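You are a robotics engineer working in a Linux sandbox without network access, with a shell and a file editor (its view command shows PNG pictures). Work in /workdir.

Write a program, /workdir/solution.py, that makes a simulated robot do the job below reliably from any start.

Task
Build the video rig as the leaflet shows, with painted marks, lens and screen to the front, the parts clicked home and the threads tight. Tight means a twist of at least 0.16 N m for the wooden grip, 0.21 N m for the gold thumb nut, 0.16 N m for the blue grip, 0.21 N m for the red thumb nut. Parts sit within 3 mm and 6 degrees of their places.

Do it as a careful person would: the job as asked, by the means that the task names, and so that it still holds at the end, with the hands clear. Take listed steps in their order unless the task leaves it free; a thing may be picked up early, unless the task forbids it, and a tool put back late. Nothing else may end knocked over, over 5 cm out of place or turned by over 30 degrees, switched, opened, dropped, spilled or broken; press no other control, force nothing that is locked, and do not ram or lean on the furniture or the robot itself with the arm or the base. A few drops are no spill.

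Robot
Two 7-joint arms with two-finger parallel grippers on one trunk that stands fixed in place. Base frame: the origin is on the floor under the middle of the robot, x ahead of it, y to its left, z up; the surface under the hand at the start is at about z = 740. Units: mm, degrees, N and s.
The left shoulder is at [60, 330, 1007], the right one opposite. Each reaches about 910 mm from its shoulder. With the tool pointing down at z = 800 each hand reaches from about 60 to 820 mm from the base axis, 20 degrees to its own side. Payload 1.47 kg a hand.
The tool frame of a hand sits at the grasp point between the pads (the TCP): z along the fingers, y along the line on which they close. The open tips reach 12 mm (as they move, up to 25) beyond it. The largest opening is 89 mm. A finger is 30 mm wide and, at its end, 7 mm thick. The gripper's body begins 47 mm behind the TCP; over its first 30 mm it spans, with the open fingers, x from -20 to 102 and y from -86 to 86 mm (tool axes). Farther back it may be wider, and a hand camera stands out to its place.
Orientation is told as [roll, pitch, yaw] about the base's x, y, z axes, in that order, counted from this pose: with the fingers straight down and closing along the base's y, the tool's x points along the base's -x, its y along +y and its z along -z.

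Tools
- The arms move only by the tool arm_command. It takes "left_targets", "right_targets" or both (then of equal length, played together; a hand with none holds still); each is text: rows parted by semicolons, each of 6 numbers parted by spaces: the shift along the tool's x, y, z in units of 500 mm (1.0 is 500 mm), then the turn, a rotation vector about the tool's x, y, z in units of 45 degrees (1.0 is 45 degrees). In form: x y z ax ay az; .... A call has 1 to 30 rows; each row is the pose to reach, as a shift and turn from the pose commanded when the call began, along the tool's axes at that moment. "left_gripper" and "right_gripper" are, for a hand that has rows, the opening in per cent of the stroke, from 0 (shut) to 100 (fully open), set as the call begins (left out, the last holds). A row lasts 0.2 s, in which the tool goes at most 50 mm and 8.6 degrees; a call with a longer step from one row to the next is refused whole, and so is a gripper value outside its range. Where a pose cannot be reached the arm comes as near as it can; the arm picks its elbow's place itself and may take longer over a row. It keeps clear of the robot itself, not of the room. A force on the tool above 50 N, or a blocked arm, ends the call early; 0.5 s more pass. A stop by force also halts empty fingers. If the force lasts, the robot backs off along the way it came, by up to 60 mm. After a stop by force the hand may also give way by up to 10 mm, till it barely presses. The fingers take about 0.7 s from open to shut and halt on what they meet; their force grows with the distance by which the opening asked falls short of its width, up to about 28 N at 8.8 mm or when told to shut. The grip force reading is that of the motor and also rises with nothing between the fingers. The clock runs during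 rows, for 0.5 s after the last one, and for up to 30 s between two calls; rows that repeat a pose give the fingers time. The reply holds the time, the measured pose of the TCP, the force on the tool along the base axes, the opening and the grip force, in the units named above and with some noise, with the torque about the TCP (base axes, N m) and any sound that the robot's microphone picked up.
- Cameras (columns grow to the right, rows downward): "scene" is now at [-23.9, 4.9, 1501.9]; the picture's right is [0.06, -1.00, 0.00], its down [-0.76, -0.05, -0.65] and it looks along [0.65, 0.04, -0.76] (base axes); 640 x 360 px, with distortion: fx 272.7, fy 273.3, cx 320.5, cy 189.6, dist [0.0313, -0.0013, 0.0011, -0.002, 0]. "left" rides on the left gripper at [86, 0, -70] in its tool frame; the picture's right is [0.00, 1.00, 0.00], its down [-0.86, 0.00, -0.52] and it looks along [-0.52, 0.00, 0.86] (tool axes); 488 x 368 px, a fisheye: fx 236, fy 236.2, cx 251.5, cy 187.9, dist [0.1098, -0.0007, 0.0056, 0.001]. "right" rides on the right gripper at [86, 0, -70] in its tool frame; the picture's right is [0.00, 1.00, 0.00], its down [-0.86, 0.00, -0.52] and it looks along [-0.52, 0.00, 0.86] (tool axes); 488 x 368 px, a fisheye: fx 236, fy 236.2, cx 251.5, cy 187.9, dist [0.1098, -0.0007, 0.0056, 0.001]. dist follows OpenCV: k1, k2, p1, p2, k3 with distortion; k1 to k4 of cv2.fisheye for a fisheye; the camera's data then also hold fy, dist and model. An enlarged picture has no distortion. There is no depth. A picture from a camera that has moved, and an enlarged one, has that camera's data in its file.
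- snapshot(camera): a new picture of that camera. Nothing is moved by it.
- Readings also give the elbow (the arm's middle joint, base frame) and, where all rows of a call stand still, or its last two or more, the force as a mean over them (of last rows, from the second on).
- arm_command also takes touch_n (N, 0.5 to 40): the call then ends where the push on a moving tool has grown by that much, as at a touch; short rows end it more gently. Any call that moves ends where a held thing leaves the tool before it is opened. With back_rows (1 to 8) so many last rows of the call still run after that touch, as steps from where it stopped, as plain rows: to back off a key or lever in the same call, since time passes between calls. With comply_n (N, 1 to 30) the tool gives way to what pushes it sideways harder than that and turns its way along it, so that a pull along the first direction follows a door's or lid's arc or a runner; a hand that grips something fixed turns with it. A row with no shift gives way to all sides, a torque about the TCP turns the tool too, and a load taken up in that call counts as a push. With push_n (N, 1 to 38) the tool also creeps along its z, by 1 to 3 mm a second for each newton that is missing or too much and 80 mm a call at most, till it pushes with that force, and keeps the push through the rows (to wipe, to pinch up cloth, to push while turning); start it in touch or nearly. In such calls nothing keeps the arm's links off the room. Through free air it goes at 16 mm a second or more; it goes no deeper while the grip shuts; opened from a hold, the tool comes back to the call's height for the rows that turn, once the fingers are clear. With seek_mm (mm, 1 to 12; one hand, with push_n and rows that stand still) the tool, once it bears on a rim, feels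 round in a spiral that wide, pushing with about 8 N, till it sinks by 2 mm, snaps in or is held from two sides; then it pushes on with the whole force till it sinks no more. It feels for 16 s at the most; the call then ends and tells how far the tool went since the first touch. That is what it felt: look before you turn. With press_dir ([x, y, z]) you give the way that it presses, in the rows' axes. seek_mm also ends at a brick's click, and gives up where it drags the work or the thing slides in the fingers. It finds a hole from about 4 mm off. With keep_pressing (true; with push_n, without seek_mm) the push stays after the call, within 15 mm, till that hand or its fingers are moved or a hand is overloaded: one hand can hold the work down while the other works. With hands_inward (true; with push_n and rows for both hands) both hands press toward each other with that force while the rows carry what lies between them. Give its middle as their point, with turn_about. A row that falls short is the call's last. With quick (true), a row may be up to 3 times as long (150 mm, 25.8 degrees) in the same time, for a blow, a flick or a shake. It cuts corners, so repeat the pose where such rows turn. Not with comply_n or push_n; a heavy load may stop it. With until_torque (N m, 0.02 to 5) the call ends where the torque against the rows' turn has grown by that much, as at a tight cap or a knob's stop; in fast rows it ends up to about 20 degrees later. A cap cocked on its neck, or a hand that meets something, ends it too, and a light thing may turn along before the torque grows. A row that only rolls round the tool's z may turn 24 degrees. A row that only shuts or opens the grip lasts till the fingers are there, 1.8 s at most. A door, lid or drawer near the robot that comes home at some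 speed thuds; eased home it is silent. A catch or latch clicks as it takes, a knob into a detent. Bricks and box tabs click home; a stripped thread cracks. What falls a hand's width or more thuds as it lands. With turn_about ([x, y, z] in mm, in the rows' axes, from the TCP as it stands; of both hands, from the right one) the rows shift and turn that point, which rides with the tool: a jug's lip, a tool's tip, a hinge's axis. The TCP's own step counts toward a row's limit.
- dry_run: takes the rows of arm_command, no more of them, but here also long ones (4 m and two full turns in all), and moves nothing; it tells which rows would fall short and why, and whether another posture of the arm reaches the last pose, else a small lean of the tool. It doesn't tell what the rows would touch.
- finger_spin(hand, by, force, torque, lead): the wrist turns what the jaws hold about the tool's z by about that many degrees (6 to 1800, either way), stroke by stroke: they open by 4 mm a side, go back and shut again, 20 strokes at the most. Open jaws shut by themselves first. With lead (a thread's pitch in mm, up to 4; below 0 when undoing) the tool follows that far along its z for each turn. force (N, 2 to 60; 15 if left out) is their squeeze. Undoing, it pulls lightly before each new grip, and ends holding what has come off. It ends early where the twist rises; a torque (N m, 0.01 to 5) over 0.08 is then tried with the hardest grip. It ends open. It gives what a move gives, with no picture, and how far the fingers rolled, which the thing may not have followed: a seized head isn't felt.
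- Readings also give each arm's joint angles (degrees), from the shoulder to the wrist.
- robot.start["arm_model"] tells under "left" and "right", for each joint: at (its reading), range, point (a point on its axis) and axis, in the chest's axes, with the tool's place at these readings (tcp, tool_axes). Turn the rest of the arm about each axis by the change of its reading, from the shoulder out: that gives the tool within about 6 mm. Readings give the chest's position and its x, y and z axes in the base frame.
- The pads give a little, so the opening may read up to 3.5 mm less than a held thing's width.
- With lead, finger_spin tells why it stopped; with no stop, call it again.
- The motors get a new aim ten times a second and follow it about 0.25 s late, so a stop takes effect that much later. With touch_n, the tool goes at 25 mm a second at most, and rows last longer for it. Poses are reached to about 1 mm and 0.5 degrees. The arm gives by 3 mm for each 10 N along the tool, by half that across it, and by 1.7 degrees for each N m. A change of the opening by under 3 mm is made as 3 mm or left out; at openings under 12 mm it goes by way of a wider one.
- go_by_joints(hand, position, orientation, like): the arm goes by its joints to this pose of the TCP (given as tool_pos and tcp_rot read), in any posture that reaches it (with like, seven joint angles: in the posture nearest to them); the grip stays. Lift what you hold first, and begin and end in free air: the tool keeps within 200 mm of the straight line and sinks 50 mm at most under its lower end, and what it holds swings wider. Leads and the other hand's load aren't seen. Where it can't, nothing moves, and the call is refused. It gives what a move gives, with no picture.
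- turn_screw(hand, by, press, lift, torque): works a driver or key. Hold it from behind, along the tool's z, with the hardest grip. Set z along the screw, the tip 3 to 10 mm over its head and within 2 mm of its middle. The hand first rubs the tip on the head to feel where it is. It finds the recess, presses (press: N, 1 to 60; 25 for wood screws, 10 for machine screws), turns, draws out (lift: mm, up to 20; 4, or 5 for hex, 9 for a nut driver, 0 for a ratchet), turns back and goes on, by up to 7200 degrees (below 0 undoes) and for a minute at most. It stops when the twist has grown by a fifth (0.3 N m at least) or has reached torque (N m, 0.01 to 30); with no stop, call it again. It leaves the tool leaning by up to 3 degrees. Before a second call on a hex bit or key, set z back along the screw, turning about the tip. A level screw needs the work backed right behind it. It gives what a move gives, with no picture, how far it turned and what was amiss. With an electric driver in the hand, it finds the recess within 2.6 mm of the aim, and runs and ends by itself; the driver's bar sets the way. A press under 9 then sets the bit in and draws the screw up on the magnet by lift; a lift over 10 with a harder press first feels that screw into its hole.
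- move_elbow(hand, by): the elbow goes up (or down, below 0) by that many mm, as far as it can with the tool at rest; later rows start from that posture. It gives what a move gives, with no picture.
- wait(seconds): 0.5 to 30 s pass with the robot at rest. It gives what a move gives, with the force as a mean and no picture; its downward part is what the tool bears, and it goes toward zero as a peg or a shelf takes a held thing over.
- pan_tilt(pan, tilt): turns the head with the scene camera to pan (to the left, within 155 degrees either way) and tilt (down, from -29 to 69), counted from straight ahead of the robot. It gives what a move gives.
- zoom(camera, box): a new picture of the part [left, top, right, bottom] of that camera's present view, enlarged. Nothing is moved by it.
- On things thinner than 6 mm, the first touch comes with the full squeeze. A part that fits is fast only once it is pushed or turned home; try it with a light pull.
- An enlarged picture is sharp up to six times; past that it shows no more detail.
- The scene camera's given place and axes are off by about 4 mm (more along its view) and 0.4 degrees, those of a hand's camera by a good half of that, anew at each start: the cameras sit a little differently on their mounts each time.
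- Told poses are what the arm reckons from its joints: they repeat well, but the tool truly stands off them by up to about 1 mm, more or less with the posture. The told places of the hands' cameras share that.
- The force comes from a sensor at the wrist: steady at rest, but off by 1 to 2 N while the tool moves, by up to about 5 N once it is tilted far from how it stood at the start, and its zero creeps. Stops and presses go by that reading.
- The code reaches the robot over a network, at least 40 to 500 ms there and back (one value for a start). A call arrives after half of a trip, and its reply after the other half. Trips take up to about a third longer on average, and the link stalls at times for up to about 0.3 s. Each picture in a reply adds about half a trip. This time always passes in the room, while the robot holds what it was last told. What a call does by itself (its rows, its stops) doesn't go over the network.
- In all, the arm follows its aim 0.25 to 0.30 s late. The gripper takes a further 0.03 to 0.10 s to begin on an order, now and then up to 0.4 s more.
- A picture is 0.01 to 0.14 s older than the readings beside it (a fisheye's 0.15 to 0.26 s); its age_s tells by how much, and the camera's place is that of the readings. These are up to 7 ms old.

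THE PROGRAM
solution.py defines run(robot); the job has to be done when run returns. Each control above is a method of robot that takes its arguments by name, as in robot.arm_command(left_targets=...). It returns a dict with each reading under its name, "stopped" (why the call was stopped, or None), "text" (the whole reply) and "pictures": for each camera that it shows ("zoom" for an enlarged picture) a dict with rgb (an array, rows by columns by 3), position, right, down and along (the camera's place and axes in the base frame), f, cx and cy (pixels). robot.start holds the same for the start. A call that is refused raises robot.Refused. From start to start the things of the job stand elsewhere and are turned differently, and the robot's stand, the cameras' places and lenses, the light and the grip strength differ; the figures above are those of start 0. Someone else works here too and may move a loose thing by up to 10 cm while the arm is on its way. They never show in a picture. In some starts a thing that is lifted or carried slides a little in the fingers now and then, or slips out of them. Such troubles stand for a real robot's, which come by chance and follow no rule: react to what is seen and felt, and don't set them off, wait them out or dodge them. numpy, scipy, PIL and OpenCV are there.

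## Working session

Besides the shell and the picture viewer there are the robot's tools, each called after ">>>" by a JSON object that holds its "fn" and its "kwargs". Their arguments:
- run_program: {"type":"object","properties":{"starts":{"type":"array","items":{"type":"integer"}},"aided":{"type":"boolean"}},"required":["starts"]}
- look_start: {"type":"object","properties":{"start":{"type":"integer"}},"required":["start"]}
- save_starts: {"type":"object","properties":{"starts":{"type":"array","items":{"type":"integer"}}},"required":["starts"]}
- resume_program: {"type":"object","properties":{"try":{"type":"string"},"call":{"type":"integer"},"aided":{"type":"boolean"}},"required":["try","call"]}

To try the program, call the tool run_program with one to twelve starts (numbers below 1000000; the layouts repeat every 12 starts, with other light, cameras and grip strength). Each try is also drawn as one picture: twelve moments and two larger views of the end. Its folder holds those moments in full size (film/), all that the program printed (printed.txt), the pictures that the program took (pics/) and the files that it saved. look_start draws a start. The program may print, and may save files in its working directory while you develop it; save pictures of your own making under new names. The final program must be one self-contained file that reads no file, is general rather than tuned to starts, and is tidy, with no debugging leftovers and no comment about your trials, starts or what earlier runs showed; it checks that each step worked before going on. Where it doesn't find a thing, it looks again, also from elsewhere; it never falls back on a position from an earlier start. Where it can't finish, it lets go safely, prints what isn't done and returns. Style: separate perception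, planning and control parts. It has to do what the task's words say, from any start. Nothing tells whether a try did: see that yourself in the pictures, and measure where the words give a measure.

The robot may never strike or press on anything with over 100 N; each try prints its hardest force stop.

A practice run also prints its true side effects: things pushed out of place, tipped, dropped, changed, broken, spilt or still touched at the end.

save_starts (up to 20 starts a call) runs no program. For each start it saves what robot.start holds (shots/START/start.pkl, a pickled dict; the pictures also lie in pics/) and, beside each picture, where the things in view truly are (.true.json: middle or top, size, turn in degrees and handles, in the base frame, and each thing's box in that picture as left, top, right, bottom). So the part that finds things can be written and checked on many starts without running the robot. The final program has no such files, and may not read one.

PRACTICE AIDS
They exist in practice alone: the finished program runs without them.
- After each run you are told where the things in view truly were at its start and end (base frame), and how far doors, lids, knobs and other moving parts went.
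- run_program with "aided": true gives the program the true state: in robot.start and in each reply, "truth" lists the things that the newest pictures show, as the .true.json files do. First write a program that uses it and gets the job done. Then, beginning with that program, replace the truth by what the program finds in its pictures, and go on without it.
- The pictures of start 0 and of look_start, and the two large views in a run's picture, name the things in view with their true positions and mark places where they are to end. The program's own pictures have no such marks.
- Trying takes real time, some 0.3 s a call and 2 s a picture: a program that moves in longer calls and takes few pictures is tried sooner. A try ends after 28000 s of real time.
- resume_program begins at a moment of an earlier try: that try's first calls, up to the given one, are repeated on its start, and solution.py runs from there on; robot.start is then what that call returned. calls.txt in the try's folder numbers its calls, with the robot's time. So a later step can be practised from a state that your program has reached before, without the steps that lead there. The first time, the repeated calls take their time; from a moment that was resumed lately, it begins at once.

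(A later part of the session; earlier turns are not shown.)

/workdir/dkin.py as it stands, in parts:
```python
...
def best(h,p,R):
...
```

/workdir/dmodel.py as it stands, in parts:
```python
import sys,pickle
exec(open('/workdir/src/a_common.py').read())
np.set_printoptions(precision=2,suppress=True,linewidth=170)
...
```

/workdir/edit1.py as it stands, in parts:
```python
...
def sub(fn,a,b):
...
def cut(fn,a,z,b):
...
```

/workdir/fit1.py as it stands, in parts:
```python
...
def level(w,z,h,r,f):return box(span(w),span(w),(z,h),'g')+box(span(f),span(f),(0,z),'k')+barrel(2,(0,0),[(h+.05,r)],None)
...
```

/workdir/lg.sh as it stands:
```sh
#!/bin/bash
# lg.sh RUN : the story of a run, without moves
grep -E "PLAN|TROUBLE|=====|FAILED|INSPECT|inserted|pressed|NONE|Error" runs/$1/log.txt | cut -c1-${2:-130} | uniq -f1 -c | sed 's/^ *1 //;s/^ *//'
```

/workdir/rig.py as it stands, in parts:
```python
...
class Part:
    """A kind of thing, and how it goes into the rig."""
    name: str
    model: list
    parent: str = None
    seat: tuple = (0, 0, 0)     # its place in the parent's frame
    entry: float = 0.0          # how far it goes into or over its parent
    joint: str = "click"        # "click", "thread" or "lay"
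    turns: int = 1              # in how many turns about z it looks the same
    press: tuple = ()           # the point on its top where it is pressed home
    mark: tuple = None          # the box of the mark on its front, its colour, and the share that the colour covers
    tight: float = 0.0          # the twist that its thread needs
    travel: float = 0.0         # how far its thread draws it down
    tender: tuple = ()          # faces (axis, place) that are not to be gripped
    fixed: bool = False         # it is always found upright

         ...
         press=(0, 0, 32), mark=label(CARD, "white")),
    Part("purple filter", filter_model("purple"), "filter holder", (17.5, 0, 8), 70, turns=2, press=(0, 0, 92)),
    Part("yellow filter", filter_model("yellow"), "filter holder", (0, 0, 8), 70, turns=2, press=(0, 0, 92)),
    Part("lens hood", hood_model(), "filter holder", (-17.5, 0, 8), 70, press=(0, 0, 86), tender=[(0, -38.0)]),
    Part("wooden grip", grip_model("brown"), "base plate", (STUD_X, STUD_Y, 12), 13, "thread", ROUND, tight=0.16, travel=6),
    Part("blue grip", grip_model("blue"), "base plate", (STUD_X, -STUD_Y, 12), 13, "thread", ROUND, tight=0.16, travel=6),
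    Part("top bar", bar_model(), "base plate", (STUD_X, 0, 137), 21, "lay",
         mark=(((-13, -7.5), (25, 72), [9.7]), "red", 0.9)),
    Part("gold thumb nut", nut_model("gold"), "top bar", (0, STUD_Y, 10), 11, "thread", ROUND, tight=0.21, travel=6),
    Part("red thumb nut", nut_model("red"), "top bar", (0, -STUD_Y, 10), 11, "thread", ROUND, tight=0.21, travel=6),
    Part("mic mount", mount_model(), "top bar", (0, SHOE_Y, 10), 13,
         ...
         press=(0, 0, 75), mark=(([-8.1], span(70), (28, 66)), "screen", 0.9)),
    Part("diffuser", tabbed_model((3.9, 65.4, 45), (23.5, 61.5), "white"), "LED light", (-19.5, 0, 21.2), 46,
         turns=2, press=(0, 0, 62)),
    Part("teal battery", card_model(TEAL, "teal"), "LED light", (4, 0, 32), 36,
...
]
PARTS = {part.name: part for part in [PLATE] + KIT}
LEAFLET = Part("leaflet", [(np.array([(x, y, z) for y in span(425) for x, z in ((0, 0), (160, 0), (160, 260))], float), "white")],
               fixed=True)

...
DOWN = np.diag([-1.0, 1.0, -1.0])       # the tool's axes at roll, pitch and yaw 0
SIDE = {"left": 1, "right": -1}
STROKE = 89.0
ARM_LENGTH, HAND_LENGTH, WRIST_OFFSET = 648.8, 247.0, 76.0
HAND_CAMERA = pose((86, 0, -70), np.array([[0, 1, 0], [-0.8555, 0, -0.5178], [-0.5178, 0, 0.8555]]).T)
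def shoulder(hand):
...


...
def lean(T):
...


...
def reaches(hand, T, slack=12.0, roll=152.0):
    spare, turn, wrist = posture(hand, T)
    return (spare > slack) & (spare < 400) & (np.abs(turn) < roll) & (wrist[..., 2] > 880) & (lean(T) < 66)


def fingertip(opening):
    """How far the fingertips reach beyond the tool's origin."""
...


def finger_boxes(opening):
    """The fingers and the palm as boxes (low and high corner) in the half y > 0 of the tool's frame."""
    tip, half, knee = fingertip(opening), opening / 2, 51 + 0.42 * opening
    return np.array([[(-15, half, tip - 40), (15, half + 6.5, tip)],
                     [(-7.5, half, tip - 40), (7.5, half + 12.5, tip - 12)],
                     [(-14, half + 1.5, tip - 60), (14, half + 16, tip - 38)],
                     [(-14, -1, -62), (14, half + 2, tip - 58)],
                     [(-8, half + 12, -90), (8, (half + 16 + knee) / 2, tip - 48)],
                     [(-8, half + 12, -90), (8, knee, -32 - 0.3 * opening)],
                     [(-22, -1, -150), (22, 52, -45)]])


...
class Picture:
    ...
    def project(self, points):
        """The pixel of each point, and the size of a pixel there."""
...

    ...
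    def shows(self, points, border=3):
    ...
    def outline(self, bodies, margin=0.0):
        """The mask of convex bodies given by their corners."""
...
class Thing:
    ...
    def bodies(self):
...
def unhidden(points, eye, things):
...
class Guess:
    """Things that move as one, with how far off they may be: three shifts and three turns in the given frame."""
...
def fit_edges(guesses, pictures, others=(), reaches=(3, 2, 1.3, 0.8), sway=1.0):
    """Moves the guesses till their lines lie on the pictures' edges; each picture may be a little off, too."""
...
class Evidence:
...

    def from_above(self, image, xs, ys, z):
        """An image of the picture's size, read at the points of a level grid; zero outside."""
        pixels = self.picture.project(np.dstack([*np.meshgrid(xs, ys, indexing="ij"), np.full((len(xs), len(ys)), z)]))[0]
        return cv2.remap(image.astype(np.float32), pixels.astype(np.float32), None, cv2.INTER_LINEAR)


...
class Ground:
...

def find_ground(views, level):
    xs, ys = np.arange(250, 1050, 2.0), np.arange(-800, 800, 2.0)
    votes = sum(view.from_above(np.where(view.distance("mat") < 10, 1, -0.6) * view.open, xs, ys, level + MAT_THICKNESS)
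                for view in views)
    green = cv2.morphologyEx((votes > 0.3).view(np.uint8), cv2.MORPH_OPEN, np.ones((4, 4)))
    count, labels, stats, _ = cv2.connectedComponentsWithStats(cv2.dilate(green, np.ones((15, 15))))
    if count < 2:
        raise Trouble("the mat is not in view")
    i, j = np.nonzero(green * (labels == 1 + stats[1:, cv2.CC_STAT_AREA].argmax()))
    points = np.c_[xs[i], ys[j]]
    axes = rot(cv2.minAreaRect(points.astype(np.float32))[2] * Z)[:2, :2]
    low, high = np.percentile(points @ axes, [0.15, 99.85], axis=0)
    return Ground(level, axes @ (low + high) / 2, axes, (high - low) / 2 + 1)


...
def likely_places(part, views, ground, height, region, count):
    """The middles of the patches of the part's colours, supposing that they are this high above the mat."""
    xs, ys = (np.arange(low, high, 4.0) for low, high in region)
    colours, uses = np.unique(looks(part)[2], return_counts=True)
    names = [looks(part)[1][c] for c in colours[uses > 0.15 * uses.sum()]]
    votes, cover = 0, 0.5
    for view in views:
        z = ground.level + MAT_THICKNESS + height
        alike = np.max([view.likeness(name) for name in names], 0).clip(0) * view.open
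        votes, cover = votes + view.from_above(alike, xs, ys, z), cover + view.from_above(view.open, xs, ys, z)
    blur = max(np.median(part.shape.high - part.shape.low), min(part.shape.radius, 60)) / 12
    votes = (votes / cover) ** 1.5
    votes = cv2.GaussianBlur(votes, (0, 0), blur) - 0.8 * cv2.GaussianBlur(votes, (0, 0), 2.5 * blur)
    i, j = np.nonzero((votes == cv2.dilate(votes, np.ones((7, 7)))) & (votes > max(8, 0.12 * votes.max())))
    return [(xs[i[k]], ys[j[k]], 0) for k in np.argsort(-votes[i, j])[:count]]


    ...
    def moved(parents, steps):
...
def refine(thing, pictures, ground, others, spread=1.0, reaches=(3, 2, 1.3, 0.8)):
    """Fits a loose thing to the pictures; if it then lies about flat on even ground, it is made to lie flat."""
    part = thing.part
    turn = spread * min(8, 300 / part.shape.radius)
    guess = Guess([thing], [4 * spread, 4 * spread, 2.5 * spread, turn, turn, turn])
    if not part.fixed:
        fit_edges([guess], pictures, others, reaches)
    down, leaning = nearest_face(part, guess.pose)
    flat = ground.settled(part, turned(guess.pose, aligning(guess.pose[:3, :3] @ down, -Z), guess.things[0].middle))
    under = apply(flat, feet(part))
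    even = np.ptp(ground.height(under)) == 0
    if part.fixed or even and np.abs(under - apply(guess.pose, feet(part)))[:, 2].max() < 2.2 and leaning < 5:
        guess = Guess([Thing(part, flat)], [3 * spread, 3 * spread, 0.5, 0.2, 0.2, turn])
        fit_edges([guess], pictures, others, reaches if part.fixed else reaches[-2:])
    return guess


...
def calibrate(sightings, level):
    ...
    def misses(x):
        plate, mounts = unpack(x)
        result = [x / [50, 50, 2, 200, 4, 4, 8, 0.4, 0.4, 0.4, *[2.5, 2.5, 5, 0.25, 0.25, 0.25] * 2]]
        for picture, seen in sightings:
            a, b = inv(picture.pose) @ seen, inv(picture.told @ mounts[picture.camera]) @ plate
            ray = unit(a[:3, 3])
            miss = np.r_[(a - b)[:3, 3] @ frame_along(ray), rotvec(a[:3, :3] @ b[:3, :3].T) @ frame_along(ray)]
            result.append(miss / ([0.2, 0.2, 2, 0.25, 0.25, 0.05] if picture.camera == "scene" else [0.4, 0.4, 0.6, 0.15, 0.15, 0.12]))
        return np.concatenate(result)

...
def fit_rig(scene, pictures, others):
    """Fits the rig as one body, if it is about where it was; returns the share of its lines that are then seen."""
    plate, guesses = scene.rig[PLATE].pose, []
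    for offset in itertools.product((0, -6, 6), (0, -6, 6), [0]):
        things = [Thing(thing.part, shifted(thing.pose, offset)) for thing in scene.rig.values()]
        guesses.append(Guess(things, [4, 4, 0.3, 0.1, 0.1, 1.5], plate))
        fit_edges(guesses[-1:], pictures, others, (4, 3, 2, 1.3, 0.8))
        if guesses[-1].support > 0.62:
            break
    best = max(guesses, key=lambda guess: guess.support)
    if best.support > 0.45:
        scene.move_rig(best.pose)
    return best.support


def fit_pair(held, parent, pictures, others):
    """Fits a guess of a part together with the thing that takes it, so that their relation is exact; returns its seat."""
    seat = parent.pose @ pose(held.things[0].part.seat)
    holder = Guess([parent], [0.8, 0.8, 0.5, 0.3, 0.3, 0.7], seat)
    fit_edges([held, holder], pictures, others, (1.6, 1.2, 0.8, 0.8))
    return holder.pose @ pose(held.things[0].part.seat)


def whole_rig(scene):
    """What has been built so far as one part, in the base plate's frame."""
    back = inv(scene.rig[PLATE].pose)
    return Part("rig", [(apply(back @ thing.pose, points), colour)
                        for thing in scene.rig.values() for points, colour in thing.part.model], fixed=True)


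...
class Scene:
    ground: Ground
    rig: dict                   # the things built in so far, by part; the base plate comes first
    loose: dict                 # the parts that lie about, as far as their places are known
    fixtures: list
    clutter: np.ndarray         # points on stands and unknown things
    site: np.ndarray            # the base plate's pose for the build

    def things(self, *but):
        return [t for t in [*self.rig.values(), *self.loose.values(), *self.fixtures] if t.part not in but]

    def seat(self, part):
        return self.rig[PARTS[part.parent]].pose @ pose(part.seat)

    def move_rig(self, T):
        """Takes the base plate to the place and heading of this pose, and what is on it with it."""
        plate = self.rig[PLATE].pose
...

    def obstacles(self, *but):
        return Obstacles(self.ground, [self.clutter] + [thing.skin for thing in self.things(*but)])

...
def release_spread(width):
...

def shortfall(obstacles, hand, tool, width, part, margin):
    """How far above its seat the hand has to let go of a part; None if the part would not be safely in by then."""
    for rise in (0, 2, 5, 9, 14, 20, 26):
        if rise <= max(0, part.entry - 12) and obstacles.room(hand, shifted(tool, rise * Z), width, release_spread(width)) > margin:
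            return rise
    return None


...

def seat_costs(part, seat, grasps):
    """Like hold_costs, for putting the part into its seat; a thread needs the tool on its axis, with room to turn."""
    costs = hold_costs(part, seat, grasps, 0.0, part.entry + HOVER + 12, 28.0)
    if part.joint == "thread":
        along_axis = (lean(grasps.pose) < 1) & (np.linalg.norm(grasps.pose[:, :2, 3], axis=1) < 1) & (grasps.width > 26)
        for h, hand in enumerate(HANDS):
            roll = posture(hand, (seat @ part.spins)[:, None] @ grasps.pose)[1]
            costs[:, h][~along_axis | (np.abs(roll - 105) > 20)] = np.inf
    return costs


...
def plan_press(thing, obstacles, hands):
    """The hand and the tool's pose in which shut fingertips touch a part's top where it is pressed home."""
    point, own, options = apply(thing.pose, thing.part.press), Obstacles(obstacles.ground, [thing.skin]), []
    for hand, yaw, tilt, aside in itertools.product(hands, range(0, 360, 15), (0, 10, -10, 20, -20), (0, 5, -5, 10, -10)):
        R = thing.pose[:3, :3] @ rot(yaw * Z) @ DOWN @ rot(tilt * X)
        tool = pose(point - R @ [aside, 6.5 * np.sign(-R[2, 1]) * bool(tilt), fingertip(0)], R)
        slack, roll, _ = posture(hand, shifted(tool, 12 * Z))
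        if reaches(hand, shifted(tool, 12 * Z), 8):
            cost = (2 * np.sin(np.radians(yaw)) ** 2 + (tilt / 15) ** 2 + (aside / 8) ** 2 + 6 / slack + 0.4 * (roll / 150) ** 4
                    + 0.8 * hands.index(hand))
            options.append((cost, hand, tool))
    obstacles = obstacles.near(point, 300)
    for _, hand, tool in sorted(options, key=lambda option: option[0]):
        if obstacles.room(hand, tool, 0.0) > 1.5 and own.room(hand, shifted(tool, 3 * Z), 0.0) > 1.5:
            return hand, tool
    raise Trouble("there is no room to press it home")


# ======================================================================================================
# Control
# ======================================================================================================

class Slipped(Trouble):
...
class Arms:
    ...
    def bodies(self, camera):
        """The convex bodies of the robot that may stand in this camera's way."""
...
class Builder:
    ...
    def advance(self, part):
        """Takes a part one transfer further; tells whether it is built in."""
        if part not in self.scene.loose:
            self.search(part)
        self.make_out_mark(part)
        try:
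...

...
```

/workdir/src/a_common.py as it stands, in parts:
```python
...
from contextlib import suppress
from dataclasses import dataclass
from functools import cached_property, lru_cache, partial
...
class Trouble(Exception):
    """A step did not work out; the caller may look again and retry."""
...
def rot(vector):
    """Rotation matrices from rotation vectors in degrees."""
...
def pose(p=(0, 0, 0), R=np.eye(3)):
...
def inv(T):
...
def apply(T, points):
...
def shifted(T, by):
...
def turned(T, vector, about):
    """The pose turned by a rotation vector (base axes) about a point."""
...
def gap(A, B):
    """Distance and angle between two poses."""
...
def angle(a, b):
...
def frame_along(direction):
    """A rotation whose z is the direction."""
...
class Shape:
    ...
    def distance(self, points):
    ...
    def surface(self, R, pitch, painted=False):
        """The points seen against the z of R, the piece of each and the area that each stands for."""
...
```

```bash
cd /workdir && for r in 019_start12 019_start13; do sed -n '/===== top bar/,$p' runs/$r/log.txt | grep -v "^[0-9]*    [lr] " | cut -c1-140 | head -14; echo; done; ./lg.sh 019_start13 | head -40
```

```text
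359 ===== top bar
359 TROUBLE in plan : no grasp is free
359 TROUBLE in plan : no grasp is free
360 TROUBLE in plan : no grasp is free
360 TROUBLE in plan : no grasp is free
361 TROUBLE in plan : no grasp is free
361 TROUBLE in plan : no grasp is free
362 TROUBLE in plan : no grasp is free
362 TROUBLE in plan : no grasp is free
363 TROUBLE in plan : no grasp is free
363 TROUBLE in plan : no grasp is free
364 TROUBLE in persist : no grasp is free
364 FAILED top bar no grasp is free
364 CHECKPOINT 20 t 1044 cpu 230

377 ===== top bar
377 TROUBLE in plan : no grasp is free
378 TROUBLE in plan : no grasp is free
379 TROUBLE in plan : no grasp is free
380 TROUBLE in plan : no grasp is free
381 TROUBLE in plan : no grasp is free
382 TROUBLE in persist : no grasp is free
382 FAILED top bar no grasp is free
382 CHECKPOINT 20 t 988 cpu 241

59 PLAN blue grip right x 29.8 lean 46/45 to (395.0 -360.0 741.5) cost 10.4 centre (0.0 1.5 60.2)
74 PLAN top bar left y 22.0 lean 0/0 to (380.0 210.0 741.5) cost 4.8 centre (-0.0 0.0 18.0)
101 ===== filter holder
107 PLAN filter holder left y 10.0 lean 45/45 to (470.0 525.0 741.5) cost 6.2 centre (20.5 32.9 44.0)
122 PLAN filter holder left y 75.8 lean 0/0 final cost 0.7 centre (-0.0 0.0 63.5)
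145  inserted True height 0.8
149  INSPECT filter holder done True sup 0.80 seen 2355 doubt (0.3 0.3 0.2 0.1 0.1 0.1) err(-0.1 -0.1 -0.0) [761.0, 840.0]
149 ===== release plate
152 TROUBLE in plan : no grasp is free
152 PLAN camera left x 39.8 lean 0/0 to (452.4 535.2 741.5) cost 7.1 centre (0.0 -42.0 50.9)
6 166 TROUBLE in plan : no grasp is free
172 TROUBLE in persist : no grasp is free
172 FAILED release plate no grasp is free
172 ===== purple filter
172 PLAN purple filter left y 25.5 lean 15/15 final cost 2.0 centre (0.1 0.0 84.9)
197  inserted False height 0.3
212  pressed False
214  INSPECT purple filter done False sup 0.96 seen 721 doubt (0.3 0.4 0.3 0.2 0.1 0.2) err(0.6 0.1 0.2) [769.0, 861.0]
214 ===== yellow filter
214 PLAN yellow filter left y 63.6 lean 15/15 final cost 2.5 centre (0.0 0.0 63.9)
231  inserted False height 19.8
246  pressed False
248  INSPECT yellow filter done False sup 0.98 seen 597 doubt (0.4 0.4 0.3 0.2 0.2 0.2) err(0.8 0.3 0.0) [769.0, 861.0]
248 ===== lens hood
248 PLAN lens hood left y 63.6 lean 36/30 final cost 4.9 centre (0.2 0.0 63.2)
264  inserted False height 26.5
280  pressed False
282  INSPECT lens hood done False sup 0.61 seen 809 doubt (0.4 0.4 0.3 0.3 0.2 0.2) err(4.4 0.1 -1.7) [768.0, 855.0]
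282 ===== wooden grip
282 PLAN wooden grip right x 29.8 lean 13/8 to (322.1 -45.6 756.3) cost 11.7 centre (0.0 0.0 66.2)
298 PLAN wooden grip left x 29.8 lean 31/60 to (350.0 -225.0 741.5) cost 8.4 centre (0.0 -0.6 64.0)
302 PLAN wooden grip right x 29.8 lean 45/45 to (320.0 -90.0 741.5) cost 8.1 centre (0.0 -0.5 53.5)
307 PLAN wooden grip left x 29.8 lean 31/60 to (350.0 -225.0 741.5) cost 8.4 centre (0.0 -0.6 64.0)
323 PLAN wooden grip left x 29.8 lean 0/0 final cost 2.1 centre (0.0 0.0 103.5)
340  inserted False height 5.2
349  INSPECT wooden grip done True sup 0.87 seen 707 doubt (0.3 0.3 0.3 0.1 0.1 1.7) err(0.9 -0.2 0.7) [761.0, 907.0]
349 ===== blue grip
349 PLAN blue grip right x 29.8 lean 0/0 final cost 2.0 centre (0.0 0.0 103.5)
368  inserted False height 4.9
377  INSPECT blue grip done True sup 0.88 seen 799 doubt (0.3 0.3 0.2 0.1 0.1 1.6) err(-1.0 -1.3 0.4) [761.0, 907.0]
```

```bash
cd /workdir && grep -l dry_run runs/*/calls.txt | head; grep -h -i -A3 "dry" runs/*/printed.txt | cut -c1-400 | head -20; grep -h "spin" runs/019_start14/log.txt | cut -c1-300 | head -5; tail -25 runs/019_start13/printed.txt | cut -c1-200; ls runs/019_start13
```

```text
runs/004_start0/calls.txt
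built 6 calls 382 real 870 fil+ FAILED release plate pur- yel- len- woo+ blu+ FAILED top bar troubles 14
calls.txt
ck_00.pkl
ck_01.pkl
ck_06.pkl
ck_07.pkl
ck_08.pkl
ck_09.pkl
ck_10.pkl
ck_11.pkl
ck_20.pkl
ck_s.pkl
film
film.png
k
log.txt
ov
pics
printed.txt
solution.py
```

```bash
cd /workdir && cp solution.py stub.py && cat > solution.py <<'E'
import time
def run(robot):
    for rows in ("0 0 0.05 0 0 0;0 0.1 0.05 0 0 0.3","0 0 0.05 0 0 0;-1 0 0.05 0 0 0;-1.2 0 0.05 0 0 0;0 0 0 0 0 0","0 0 0 0 0 1;0 0 0 0 0 2;0 0 0 0 0 3","0 0 0 0 0 -1;0 0 0 0 0 -2;0 0 0 0 0 -3"):
        t=time.time();r=robot.dry_run(left_targets=rows);print(round(time.time()-t,2),{k:(v if k in('text','stopped','t') else '.') for k,v in r.items()})
    r=robot.finger_spin(hand="left",by=60,force=20,torque=0.3,lead=1.27);print(r['stopped'],[x for x in r['text'].split('\n') if not x.startswith(('left','right'))],list(r))
E
```

```text
(no output)
```

>>> {"fn": "run_program", "kwargs": {"starts": [0], "aided": true}}

```text
start 0: the program ran to its end; ended at 4 s after 5 calls; force stops 0; side effects: none; picture: runs/020_start0/film.png
truly, at the start (base frame, mm): rig base plate middle [695.0, 30.0, 760.0], turned -90.0 degrees; yellow filter middle [780.0, 380.0, 794.0], turned -90.0 degrees; purple filter middle [780.0, 270.0, 794.0], turned -90.0 degrees; lens hood middle [486.0, 397.0, 786.0], turned 67.0 degrees; top bar middle [525.0, 30.0, 759.0], turned -90.0 degrees; white diffuser middle [780.0, -345.0, 779.0], turned -90.0 degrees; release plate middle [600.0, 200.0, 758.0], turned -90.0 degrees; white camera middle [670.0, 255.0, 791.0], turned -90.0 degrees; orange battery middle [601.0, 404.0, 755.0], turned 99.0 degrees; memory card middle [540.0, 280.0, 764.0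], turned -90.0 degrees; bubble level middle [404.0, 264.0, 751.0], turned 101.0 degrees; filter holder middle [717.0, 389.0, 774.0], turned -86.0 degrees; wooden grip middle [780.0, -140.0, 821.0], turned -90.0 degrees; gold thumb nut middle [634.0, -222.0, 755.0], turned 169.0 degrees; blue grip middle [705.0, -140.0, 821.0], turned -90.0 degrees; red thumb nut middle [421.0, -131.0, 747.0], turned -100.0 degrees
truly, at the end (base frame, mm): rig base plate middle [695.0, 30.0, 760.0], turned -90.0 degrees; yellow filter middle [780.0, 380.0, 794.0], turned -90.0 degrees; purple filter middle [780.0, 270.0, 794.0], turned -90.0 degrees; lens hood middle [486.0, 397.0, 786.0], turned 67.0 degrees; top bar middle [525.0, 30.0, 759.0], turned -90.0 degrees; white diffuser middle [780.0, -345.0, 779.0], turned -90.0 degrees; release plate middle [600.0, 200.0, 758.0], turned -90.0 degrees; white camera middle [670.0, 255.0, 791.0], turned -90.0 degrees; orange battery middle [601.0, 404.0, 755.0], turned 99.0 degrees; memory card middle [540.0, 280.0, 764.0], turned -90.0 degrees; bubble level middle [404.0, 264.0, 751.0], turned 101.0 degrees; filter holder middle [717.0, 389.0, 774.0], turned -86.0 degrees; wooden grip middle [780.0, -140.0, 821.0], turned -90.0 degrees; gold thumb nut middle [634.0, -222.0, 755.0], turned 169.0 degrees; blue grip middle [705.0, -140.0, 821.0], turned -90.0 degrees; red thumb nut middle [421.0, -131.0, 747.0], turned -100.0 degrees
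0.14 {'stopped': None, 'text': 'every row is in reach', 'every row is in reach': '.', 'truth': '.', 'pictures': '.'}
0.43 {'stopped': None, 'text': 'left hand would fall short: row 2, 3, 4 (row 2: the arm is stretched; short by 239.0 mm and 0.0 degrees; another posture of the arm reaches the last pose)', 'left hand would fall short': '.', 'truth': '.', 'pictures': '.'}
0.3 {'stopped': None, 'text': 'left hand would fall short: row 2, 3 (row 2: joint 7 at its end (1 is at the shoulder); short by 0.0 mm and 9.0 degrees; another posture of the arm reaches the last pose)', 'left hand would fall short': '.', 'truth': '.', 'pictures': '.'}
0.15 {'stopped': None, 'text': 'every row is in reach', 'every row is in reach': '.', 'truth': '.', 'pictures': '.'}
the jaws are shut, and hold nothing ['t: 4.2', 'chest position: [-0.0, -0.0, 1007.1]', 'chest axes: [[1.0, 0.0, 0.0], [0.0, 1.0, 0.0], [0.0, 0.0, 1.0]]', 'head pan, tilt: [3.6, 49.5]', 'fingers rolled: 0.0', 'strokes: 0', 'stopped: the jaws are shut, and hold nothing'] ['stopped', 'text', 't', 'left_tool_pos', 'left_tcp_rot', 'left_contact_force', 'left_mean force', 'left_ft_torque', 'left_gripper_width', 'left_grasp_force', 'left_joint angles', 'left_elbow', 'right_tool_pos', 'right_tcp_rot', 'right_contact_force', 'right_mean force', 'right_ft_torque', 'right_gripper_width', 'right_grasp_force', 'right_joint angles', 'right_elbow', 'chest position', 'chest axes', 'head pan, tilt', 'fingers rolled', 'strokes', 'truth', 'pictures']
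```

```bash
cd /workdir && cp stub.py solution.py && awk '($1>=274 && $1<=316)' runs/019_start16/log.txt | cut -c1-170 | grep -v "r1  "
```

```text
274    r r5  (257.6 -0.2 834.6) (-0.4 -38.7 0.9) F (0.5 0.4 1.4)  w 74.9
274 PLAN lens hood right x 4.8 lean 6/0 final cost 2.0 centre (0.0 0.0 81.0)
275    r r18 gripper=17.8 (315.9 0.1 901.8) (-6.2 -0.2 -90.0) F (0.9 0.4 0.0)  w 15.8
277  recheck lens h (320.6 -0.5 781.4) up(0.16 -0.00 0.99) yaw -180 err(-0.2 -0.5 3.3) moved(2.0)
279    r r8 touch_n=4 (312.7 -0.8 842.0) (-9.1 -0.3 -90.0) F (1.0 0.2 -0.3)  w 15.8
280    r r1 gripper=0.0 (312.7 -0.7 842.0) (-9.1 -0.3 -90.0) F (1.0 0.2 -0.2)  w 5.3
281    r r4 touch_n=14 (312.8 -0.3 869.8) (-9.1 -0.3 -90.0) F (0.9 0.3 -0.3)  w 5.0
282    r r26  (508.2 -19.3 968.8) (0.9 -0.8 105.2) F (0.6 0.4 0.1)  w 5.0
283    r r5  (526.0 -20.7 958.8) (0.4 -0.6 90.2) F (1.0 0.5 0.2)  w 5.0
285  inhand sup 0.52 seen 500 d (0.2 -0.6 -0.3) (0.8 0.5 0.1) doubt (0.5 0.3 0.4 0.2 0.5 0.3) err(-0.6 0.1 1.8)
285  rig 0.57 (596.6 -23.0 750.2) -0.4 err(-0.4 -0.0 2.7)
285  pair seat-nominal (-0.6 0.4 -0.0) (-0.1 0.0 0.4) held-seat (-3.5 1.2 87.6) (-0.1 -0.3 0.1)
286    r r3  (530.5 -21.8 949.2) (0.4 -0.6 90.3) F (0.9 0.3 -0.2)  w 5.0
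288  inhand sup 0.43 seen 463 d (0.4 0.3 -0.3) (-0.1 0.0 0.1) doubt (0.6 0.3 0.5 0.3 0.5 0.3) err(-0.4 -0.4 2.3)
288  rig 0.57 (596.6 -23.1 750.2) -0.4 err(-0.4 -0.1 2.7)
288  pair seat-nominal (-0.8 0.2 0.2) (-0.0 0.1 0.2) held-seat (0.9 -0.1 78.0) (-0.2 -0.4 0.4)
288  insert rise 5 tool at seat (530.2 -22.1 871.2)
290    r r8 touch_n=3 @(-0.0 -0.4 63.4) (1.0 -1.1 89.8) F (1.1 0.2 0.0)  w 5.0
291    r r20 touch_n=4 @(-0.3 -0.6 6.8) (0.9 -1.1 89.8) F (0.6 0.2 0.6)  w 5.0 touch20
292    r r6 push_n=5 @(-0.6 -0.6 6.7) (0.7 -1.1 89.8) F (0.7 0.2 3.6) T-0.04 0.07 -0.01 w 5.0
293    r r6 push_n=2.1 @(-0.9 -0.4 6.7) (0.8 -1.1 89.8) F (1.0 0.6 2.5) T-0.08 0.10 -0.01 w 5.0
294    r r6 push_n=1 @(-0.8 -0.4 6.7) (0.9 -1.1 89.8) F (1.2 0.6 0.0) T-0.07 0.13 -0.01 w 5.0
294  inserted False height 6.7
295    r r1 gripper=14.0 (528.7 -22.6 878.7) (0.9 -1.1 89.8) F (-0.9 0.3 2.1)  w 11.6
296    r r3  (529.7 -24.0 923.0) (0.9 -1.1 89.8) F (0.5 0.3 0.3)  w 11.9
297    r r1 gripper=0.0 (529.7 -23.9 922.8) (0.9 -1.1 89.8) F (0.5 0.3 0.3)  w 0.0
298    r r15 gripper=0.0 (524.9 -22.7 896.7) (0.1 0.0 179.7) F (0.8 -0.1 0.6)  w 0.0
298  press at (524.9 -22.4 881.0)
299    r r12 touch_n=3 (525.5 -21.9 879.6) (0.1 0.1 179.7) F (1.0 0.0 1.9)  w 0.0
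300    r r8 push_n=7 (525.6 -21.9 879.1) (0.0 0.3 179.7) F (0.7 -0.4 7.0) T-0.06 0.15 -0.01 w 0.0
301    r r8 push_n=15 (525.6 -22.1 879.2) (-0.1 0.5 179.7) F (-0.3 0.5 14.9) T-0.07 0.15 -0.04 w 0.0
302    r r8 push_n=23 (525.2 -22.2 879.0) (-0.3 1.0 179.7) F (0.4 0.9 23.8) T-0.06 0.09 -0.02 w 0.0
303    r r8 push_n=30 (524.8 -22.1 878.7) (-0.4 1.4 179.7) F (0.9 0.5 29.3) T-0.05 0.02 -0.01 w 0.0
304    r r8 push_n=36 (524.5 -22.1 878.6) (-0.5 2.1 179.7) F (1.0 0.1 35.0) T-0.05 0.01 -0.02 w 0.0
305    r r6 push_n=15.1 (522.7 -21.9 878.7) (0.0 2.2 179.7) F (1.7 1.2 15.5) T0.01 0.03 -0.02 w 0.0
306    r r6 push_n=6.4 (522.4 -21.8 878.8) (0.1 2.0 179.7) F (0.6 -0.3 7.1) T-0.03 0.10 0.01 w 0.0
307    r r6 push_n=2.7 (521.7 -21.9 878.9) (0.2 1.8 179.7) F (1.0 0.0 3.1) T-0.01 0.10 -0.03 w 0.0
308    r r6 push_n=1 (521.6 -21.9 878.9) (0.2 1.7 179.7) F (0.8 0.0 0.5) T-0.02 0.13 -0.01 w 0.0
309    r r4  (521.5 -22.4 924.7) (0.2 1.8 179.7) F (0.8 0.2 0.3)  w 0.0
309  pressed False
311  rig 0.39 (596.6 -23.1 750.2) -0.4 err(-0.4 -0.1 2.7)
313 TROUBLE in find_rig : the rig is not where it was
314    r r4  (520.1 -22.5 969.7) (0.2 1.8 179.7) F (0.8 0.7 0.6)  w 0.0
315    r r18  (301.7 -620.3 1059.5) (0.0 0.1 130.3) F (0.7 0.5 0.2)  w 0.0
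```

```bash
cd /workdir && cat edit1.py && cat > e2.py <<'E'
from edit1 import *
P,C,F,T,PL,G,J=['src/%s.py'%n for n in('b_parts','c_robot','e_finding','e_tracking','f_planning','g_control','h_job')]
# parts
sub(P,'''# "click", "thread" or "lay"''','''# "click", "thread" or "slide"''')
sub(P,'(17.5, 0, 8), 70, turns','(17.5, 0, 8), 70, "slide", turns')
sub(P,'(0, 0, 8), 70, turns','(0, 0, 8), 70, "slide", turns')
sub(P,'(-17.5, 0, 8), 70, press','(-17.5, 0, 8), 70, "slide", press')
sub(P,'21, "lay",\n         mark','21, "slide",\n         press=(0, 0, 23), mark')
sub(P,'(0, STUD_Y, 10), 11, "thread", ROUND, tight=0.21, travel=6','(0, STUD_Y, 10), 11.5, "thread", ROUND, tight=0.21, travel=8')
sub(P,'(0, -STUD_Y, 10), 11, "thread", ROUND, tight=0.21, travel=6','(0, -STUD_Y, 10), 11.5, "thread", ROUND, tight=0.21, travel=8')
sub(P,'(-19.5, 0, 21.2), 46,\n','(-19.5, 0, 21.2), 46, "slide",\n')
sub(P,'PARTS = {part.name: part for part in [PLATE] + KIT}\n','PARTS = {part.name: part for part in [PLATE] + KIT}\nBAR = PARTS["top bar"]\n')
# robot
sub(C,'tip - 12)],','tip - 8.5)],')
sub(C,'''    return (spare > slack) & (spare < 400) & (np.abs(turn) < roll) & (wrist[..., 2] > 880) & (lean(T) < 66)''',
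'''    apart = np.linalg.norm((wrist - shoulder(OTHER[hand]))[..., :2], axis=-1) > 225 + slack
    apart &= (wrist[..., 0] > 130) | (np.abs(wrist[..., 1]) > 400)
    return (spare > slack) & (spare < 400) & (np.abs(turn) < roll) & (wrist[..., 2] > 880) & (lean(T) < 66) & apart''')
sub(C,'SIDE = {"left": 1, "right": -1}\n','SIDE = {"left": 1, "right": -1}\nOTHER = {"left": "right", "right": "left"}\n')
# finding
sub(F,'''    def from_above(self''','''    def count_as_ground(self, plate):
        """Takes the base plate's steel for one more colour of the ground, on which things may lie."""
        where = self.picture.outline(plate.bodies, 1.0)
        self.novelty[where] = np.minimum(self.novelty[where], self.distance("steel", where))
        where = self.picture.outline(plate.bodies[1:], 1.0)
        self.open[where] &= self.distance("black", where) > 16

    def from_above(self''')
sub(F,'np.full((len(xs), len(ys)), z)]))[0]','np.broadcast_to(z, (len(xs), len(ys)))]))[0]')
sub(F,'read at the points of a level grid','read at the points of a grid')
sub(F,'''def find_ground(views''','''class Relief(Ground):
    """The ground with the tops of things on it, given as points."""
    PITCH = 4.0

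    def __init__(self, ground, points):
        super().__init__(ground.level, ground.centre, ground.axes, ground.half)
        self.origin = points[:, :2].min(0) - 1.5 * self.PITCH
        cells = ((points[:, :2] - self.origin) / self.PITCH).astype(int)
        self.tops = np.zeros(cells.max(0) + 2)
        np.maximum.at(self.tops, tuple(cells.T), points[:, 2])

    def height(self, points):
        cells = np.clip((points[..., :2] - self.origin) / self.PITCH, 0, np.subtract(self.tops.shape, 1)).astype(int)
        return np.maximum(super().height(points), self.tops[cells[..., 0], cells[..., 1]])


def find_ground(views''')
sub(F,'''    votes, cover = 0, 0.5
    for view in views:
        z = ground.level + MAT_THICKNESS + height
''','''    z = np.maximum(ground.height(np.dstack(np.meshgrid(xs, ys, indexing="ij"))), ground.level + MAT_THICKNESS) + height
    votes, cover = 0, 0.5
    for view in views:
''')
sub(F,'supposing that they are this high above the mat','supposing that they are this high above the ground')
sub(F,'even = np.ptp(ground.height(under)) == 0','even = np.ptp(ground.height(under)) < 0.7')
sub(F,'x / [50, 50, 2, 200','x / [50, 50, 1.2, 200')
# tracking
cut(T,'''    best = max(guesses, key=lambda guess: guess.support)
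    if best.support > 0.45''','def fit_pair','''    best = max(guesses, key=lambda guess: guess.support - 0.02 * min(np.linalg.norm(guess.moved[:2]), 6))
    found = best.support > 0.3 + 0.03 * min(np.linalg.norm(best.moved[:2]), 6)
    if found:
        scene.move_rig(best.pose)
    return found


''')
sub(T,'returns the share of its lines that are then seen','tells whether it is')
sub(T,'def whole_rig','''def colours_shown(thing, views, others):
    """The share of the thing's faces in view that have its colours."""
    shape, alike, count = thing.part.shape, 0, 3
    for view in views:
        picture = view.picture
        points, piece, _ = shape.surface(frame_along(apply(inv(thing.pose), picture.eye) - shape.middle), shape.radius / 16, True)
        points = apply(thing.pose, points)
        seen = picture.shows(points)
        seen[seen] = unhidden(points[seen], picture.eye, others)
        pixels, colours = np.round(picture.project(points[seen])[0]).astype(int), np.array(shape.colours, object)[piece[seen]]
        for colour in set(colours) - {None}:
            own = pixels[colours == colour]
            alike, count = alike + np.sum(view.distance(colour, (own[:, 1], own[:, 0])) < 20), count + len(own)
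    return alike / count


def fit_at_seat(thing, seat, views, others):
    """A guess of a part that was left in this pose at its seat, and may have sunk in; None if it is not seen there."""
    part, rated = thing.part, []
    seats = seat @ part.spins
    seat = seats[gap(seats, thing.pose)[1].argmin()]
    top = np.clip(thing.pose[2, 3] - seat[2, 3], 0, part.entry)
    for T in [shifted(seat, height * Z) for height in np.arange(0, top + 5, 4)] + [thing.pose]:
        guess = Guess([Thing(part, T)], [1.5, 1.5, 3, 2, 2, 2])
        fit_edges([guess], [view.picture for view in views], others, (3, 2, 1.3, 0.8))
        shown = colours_shown(guess.things[0], views, others)
        rated.append((guess.support + shown, shown, guess))
    rating, shown, guess = max(rated, key=lambda entry: entry[0])
    return guess if rating > 1.0 and shown > 0.4 else None


def misfit(thing, seat):
    """How far a part is beside its seat and above it, and by how many degrees it is turned."""
    part = thing.part
    turn = angle(thing.pose[:3, 2], seat[:3, 2]) if part.turns == ROUND else gap(seat @ part.spins, thing.pose)[1].min()
    return np.linalg.norm(thing.pose[:2, 3] - seat[:2, 3]), thing.pose[2, 3] - seat[2, 3], turn


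def in_mouth(thing, seat):
    """Whether a part sits in its seat, so that a push or a turn would drive it home."""
    return np.less(misfit(thing, seat), (3.5, (thing.part.entry + thing.part.travel) / (1 + bool(thing.part.travel)) + 1, 7)).all()


def whole_rig''')
# planning
sub(PL,'''    site: np.ndarray            # the base plate's pose for the build
''','''    site: np.ndarray            # the base plate's pose for the build
    lost: dict = field(default_factory=dict)    # the parts that have gone astray, as they were last known
''')
sub('src/a_common.py','import dataclass','import dataclass, field')
sub(PL,'''    def obstacles(self, *but):''','''    def floor(self, level):
        """The ground with the rig on it, as far as that is under this level."""
        points = np.vstack([thing.skin for thing in self.rig.values()])
        return Relief(self.ground, points[points[:, 2] < max(level, self.site[2, 3] + 20)])

    def obstacles(self, *but):''')
cut(PL,'def shortfall','def seat_costs','''def letting_go(obstacles, hand, tool, width, part, margin):
    """The cost, and the height over its seat, at which the hand had best let go of a part that is safely in."""
    options = []
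    for rise in (0, 2, 5, 9, 14, 20):
        if rise <= max(0, part.entry - 12):
            room = obstacles.room(hand, shifted(tool, rise * Z), width, release_spread(width))
            if room > margin:
                options.append((rise / 8 + 2 / max(room, 0.3), rise))
            if room > 5:
                break
    return min(options, default=(np.inf, None))


def seat_cost(obstacles, hand, tool, grasp, part):
    return letting_go(obstacles, hand, tool, grasp.width, part, 1.2)[0] + np.linalg.norm(grasp.centre[:2]) / 60


''')
sub(PL,'''    raise Trouble("there is no room to press it home")''','''    raise Trouble("there is no room to press it home")


def pushing_pose(hand):
    """The tool's pose, in the base plate's frame, in which shut fingers lie against the plate's front edge."""
    R = rot(-20 * Y) @ rot(180 * Z) @ DOWN
    return pose((PLATE.shape.low[0], 100 * SIDE[hand], 2.5 + 30 * np.sin(np.radians(20))) - R @ [15, 0, fingertip(0)], R)''')
E
python3 e2.py && python3 -c "
import numpy as np
print(np.sin(np.radians(20))*30)"
```

```text
import re
def sub(fn,a,b):
    s=open(fn).read();assert s.count(a)==1,(fn,a,s.count(a));open(fn,'w').write(s.replace(a,b))
def cut(fn,a,z,b):
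    s=open(fn).read();i=s.index(a);j=s.index(z,i) if z else len(s);open(fn,'w').write(s[:i]+b+s[j:])
10.260604299770062
```

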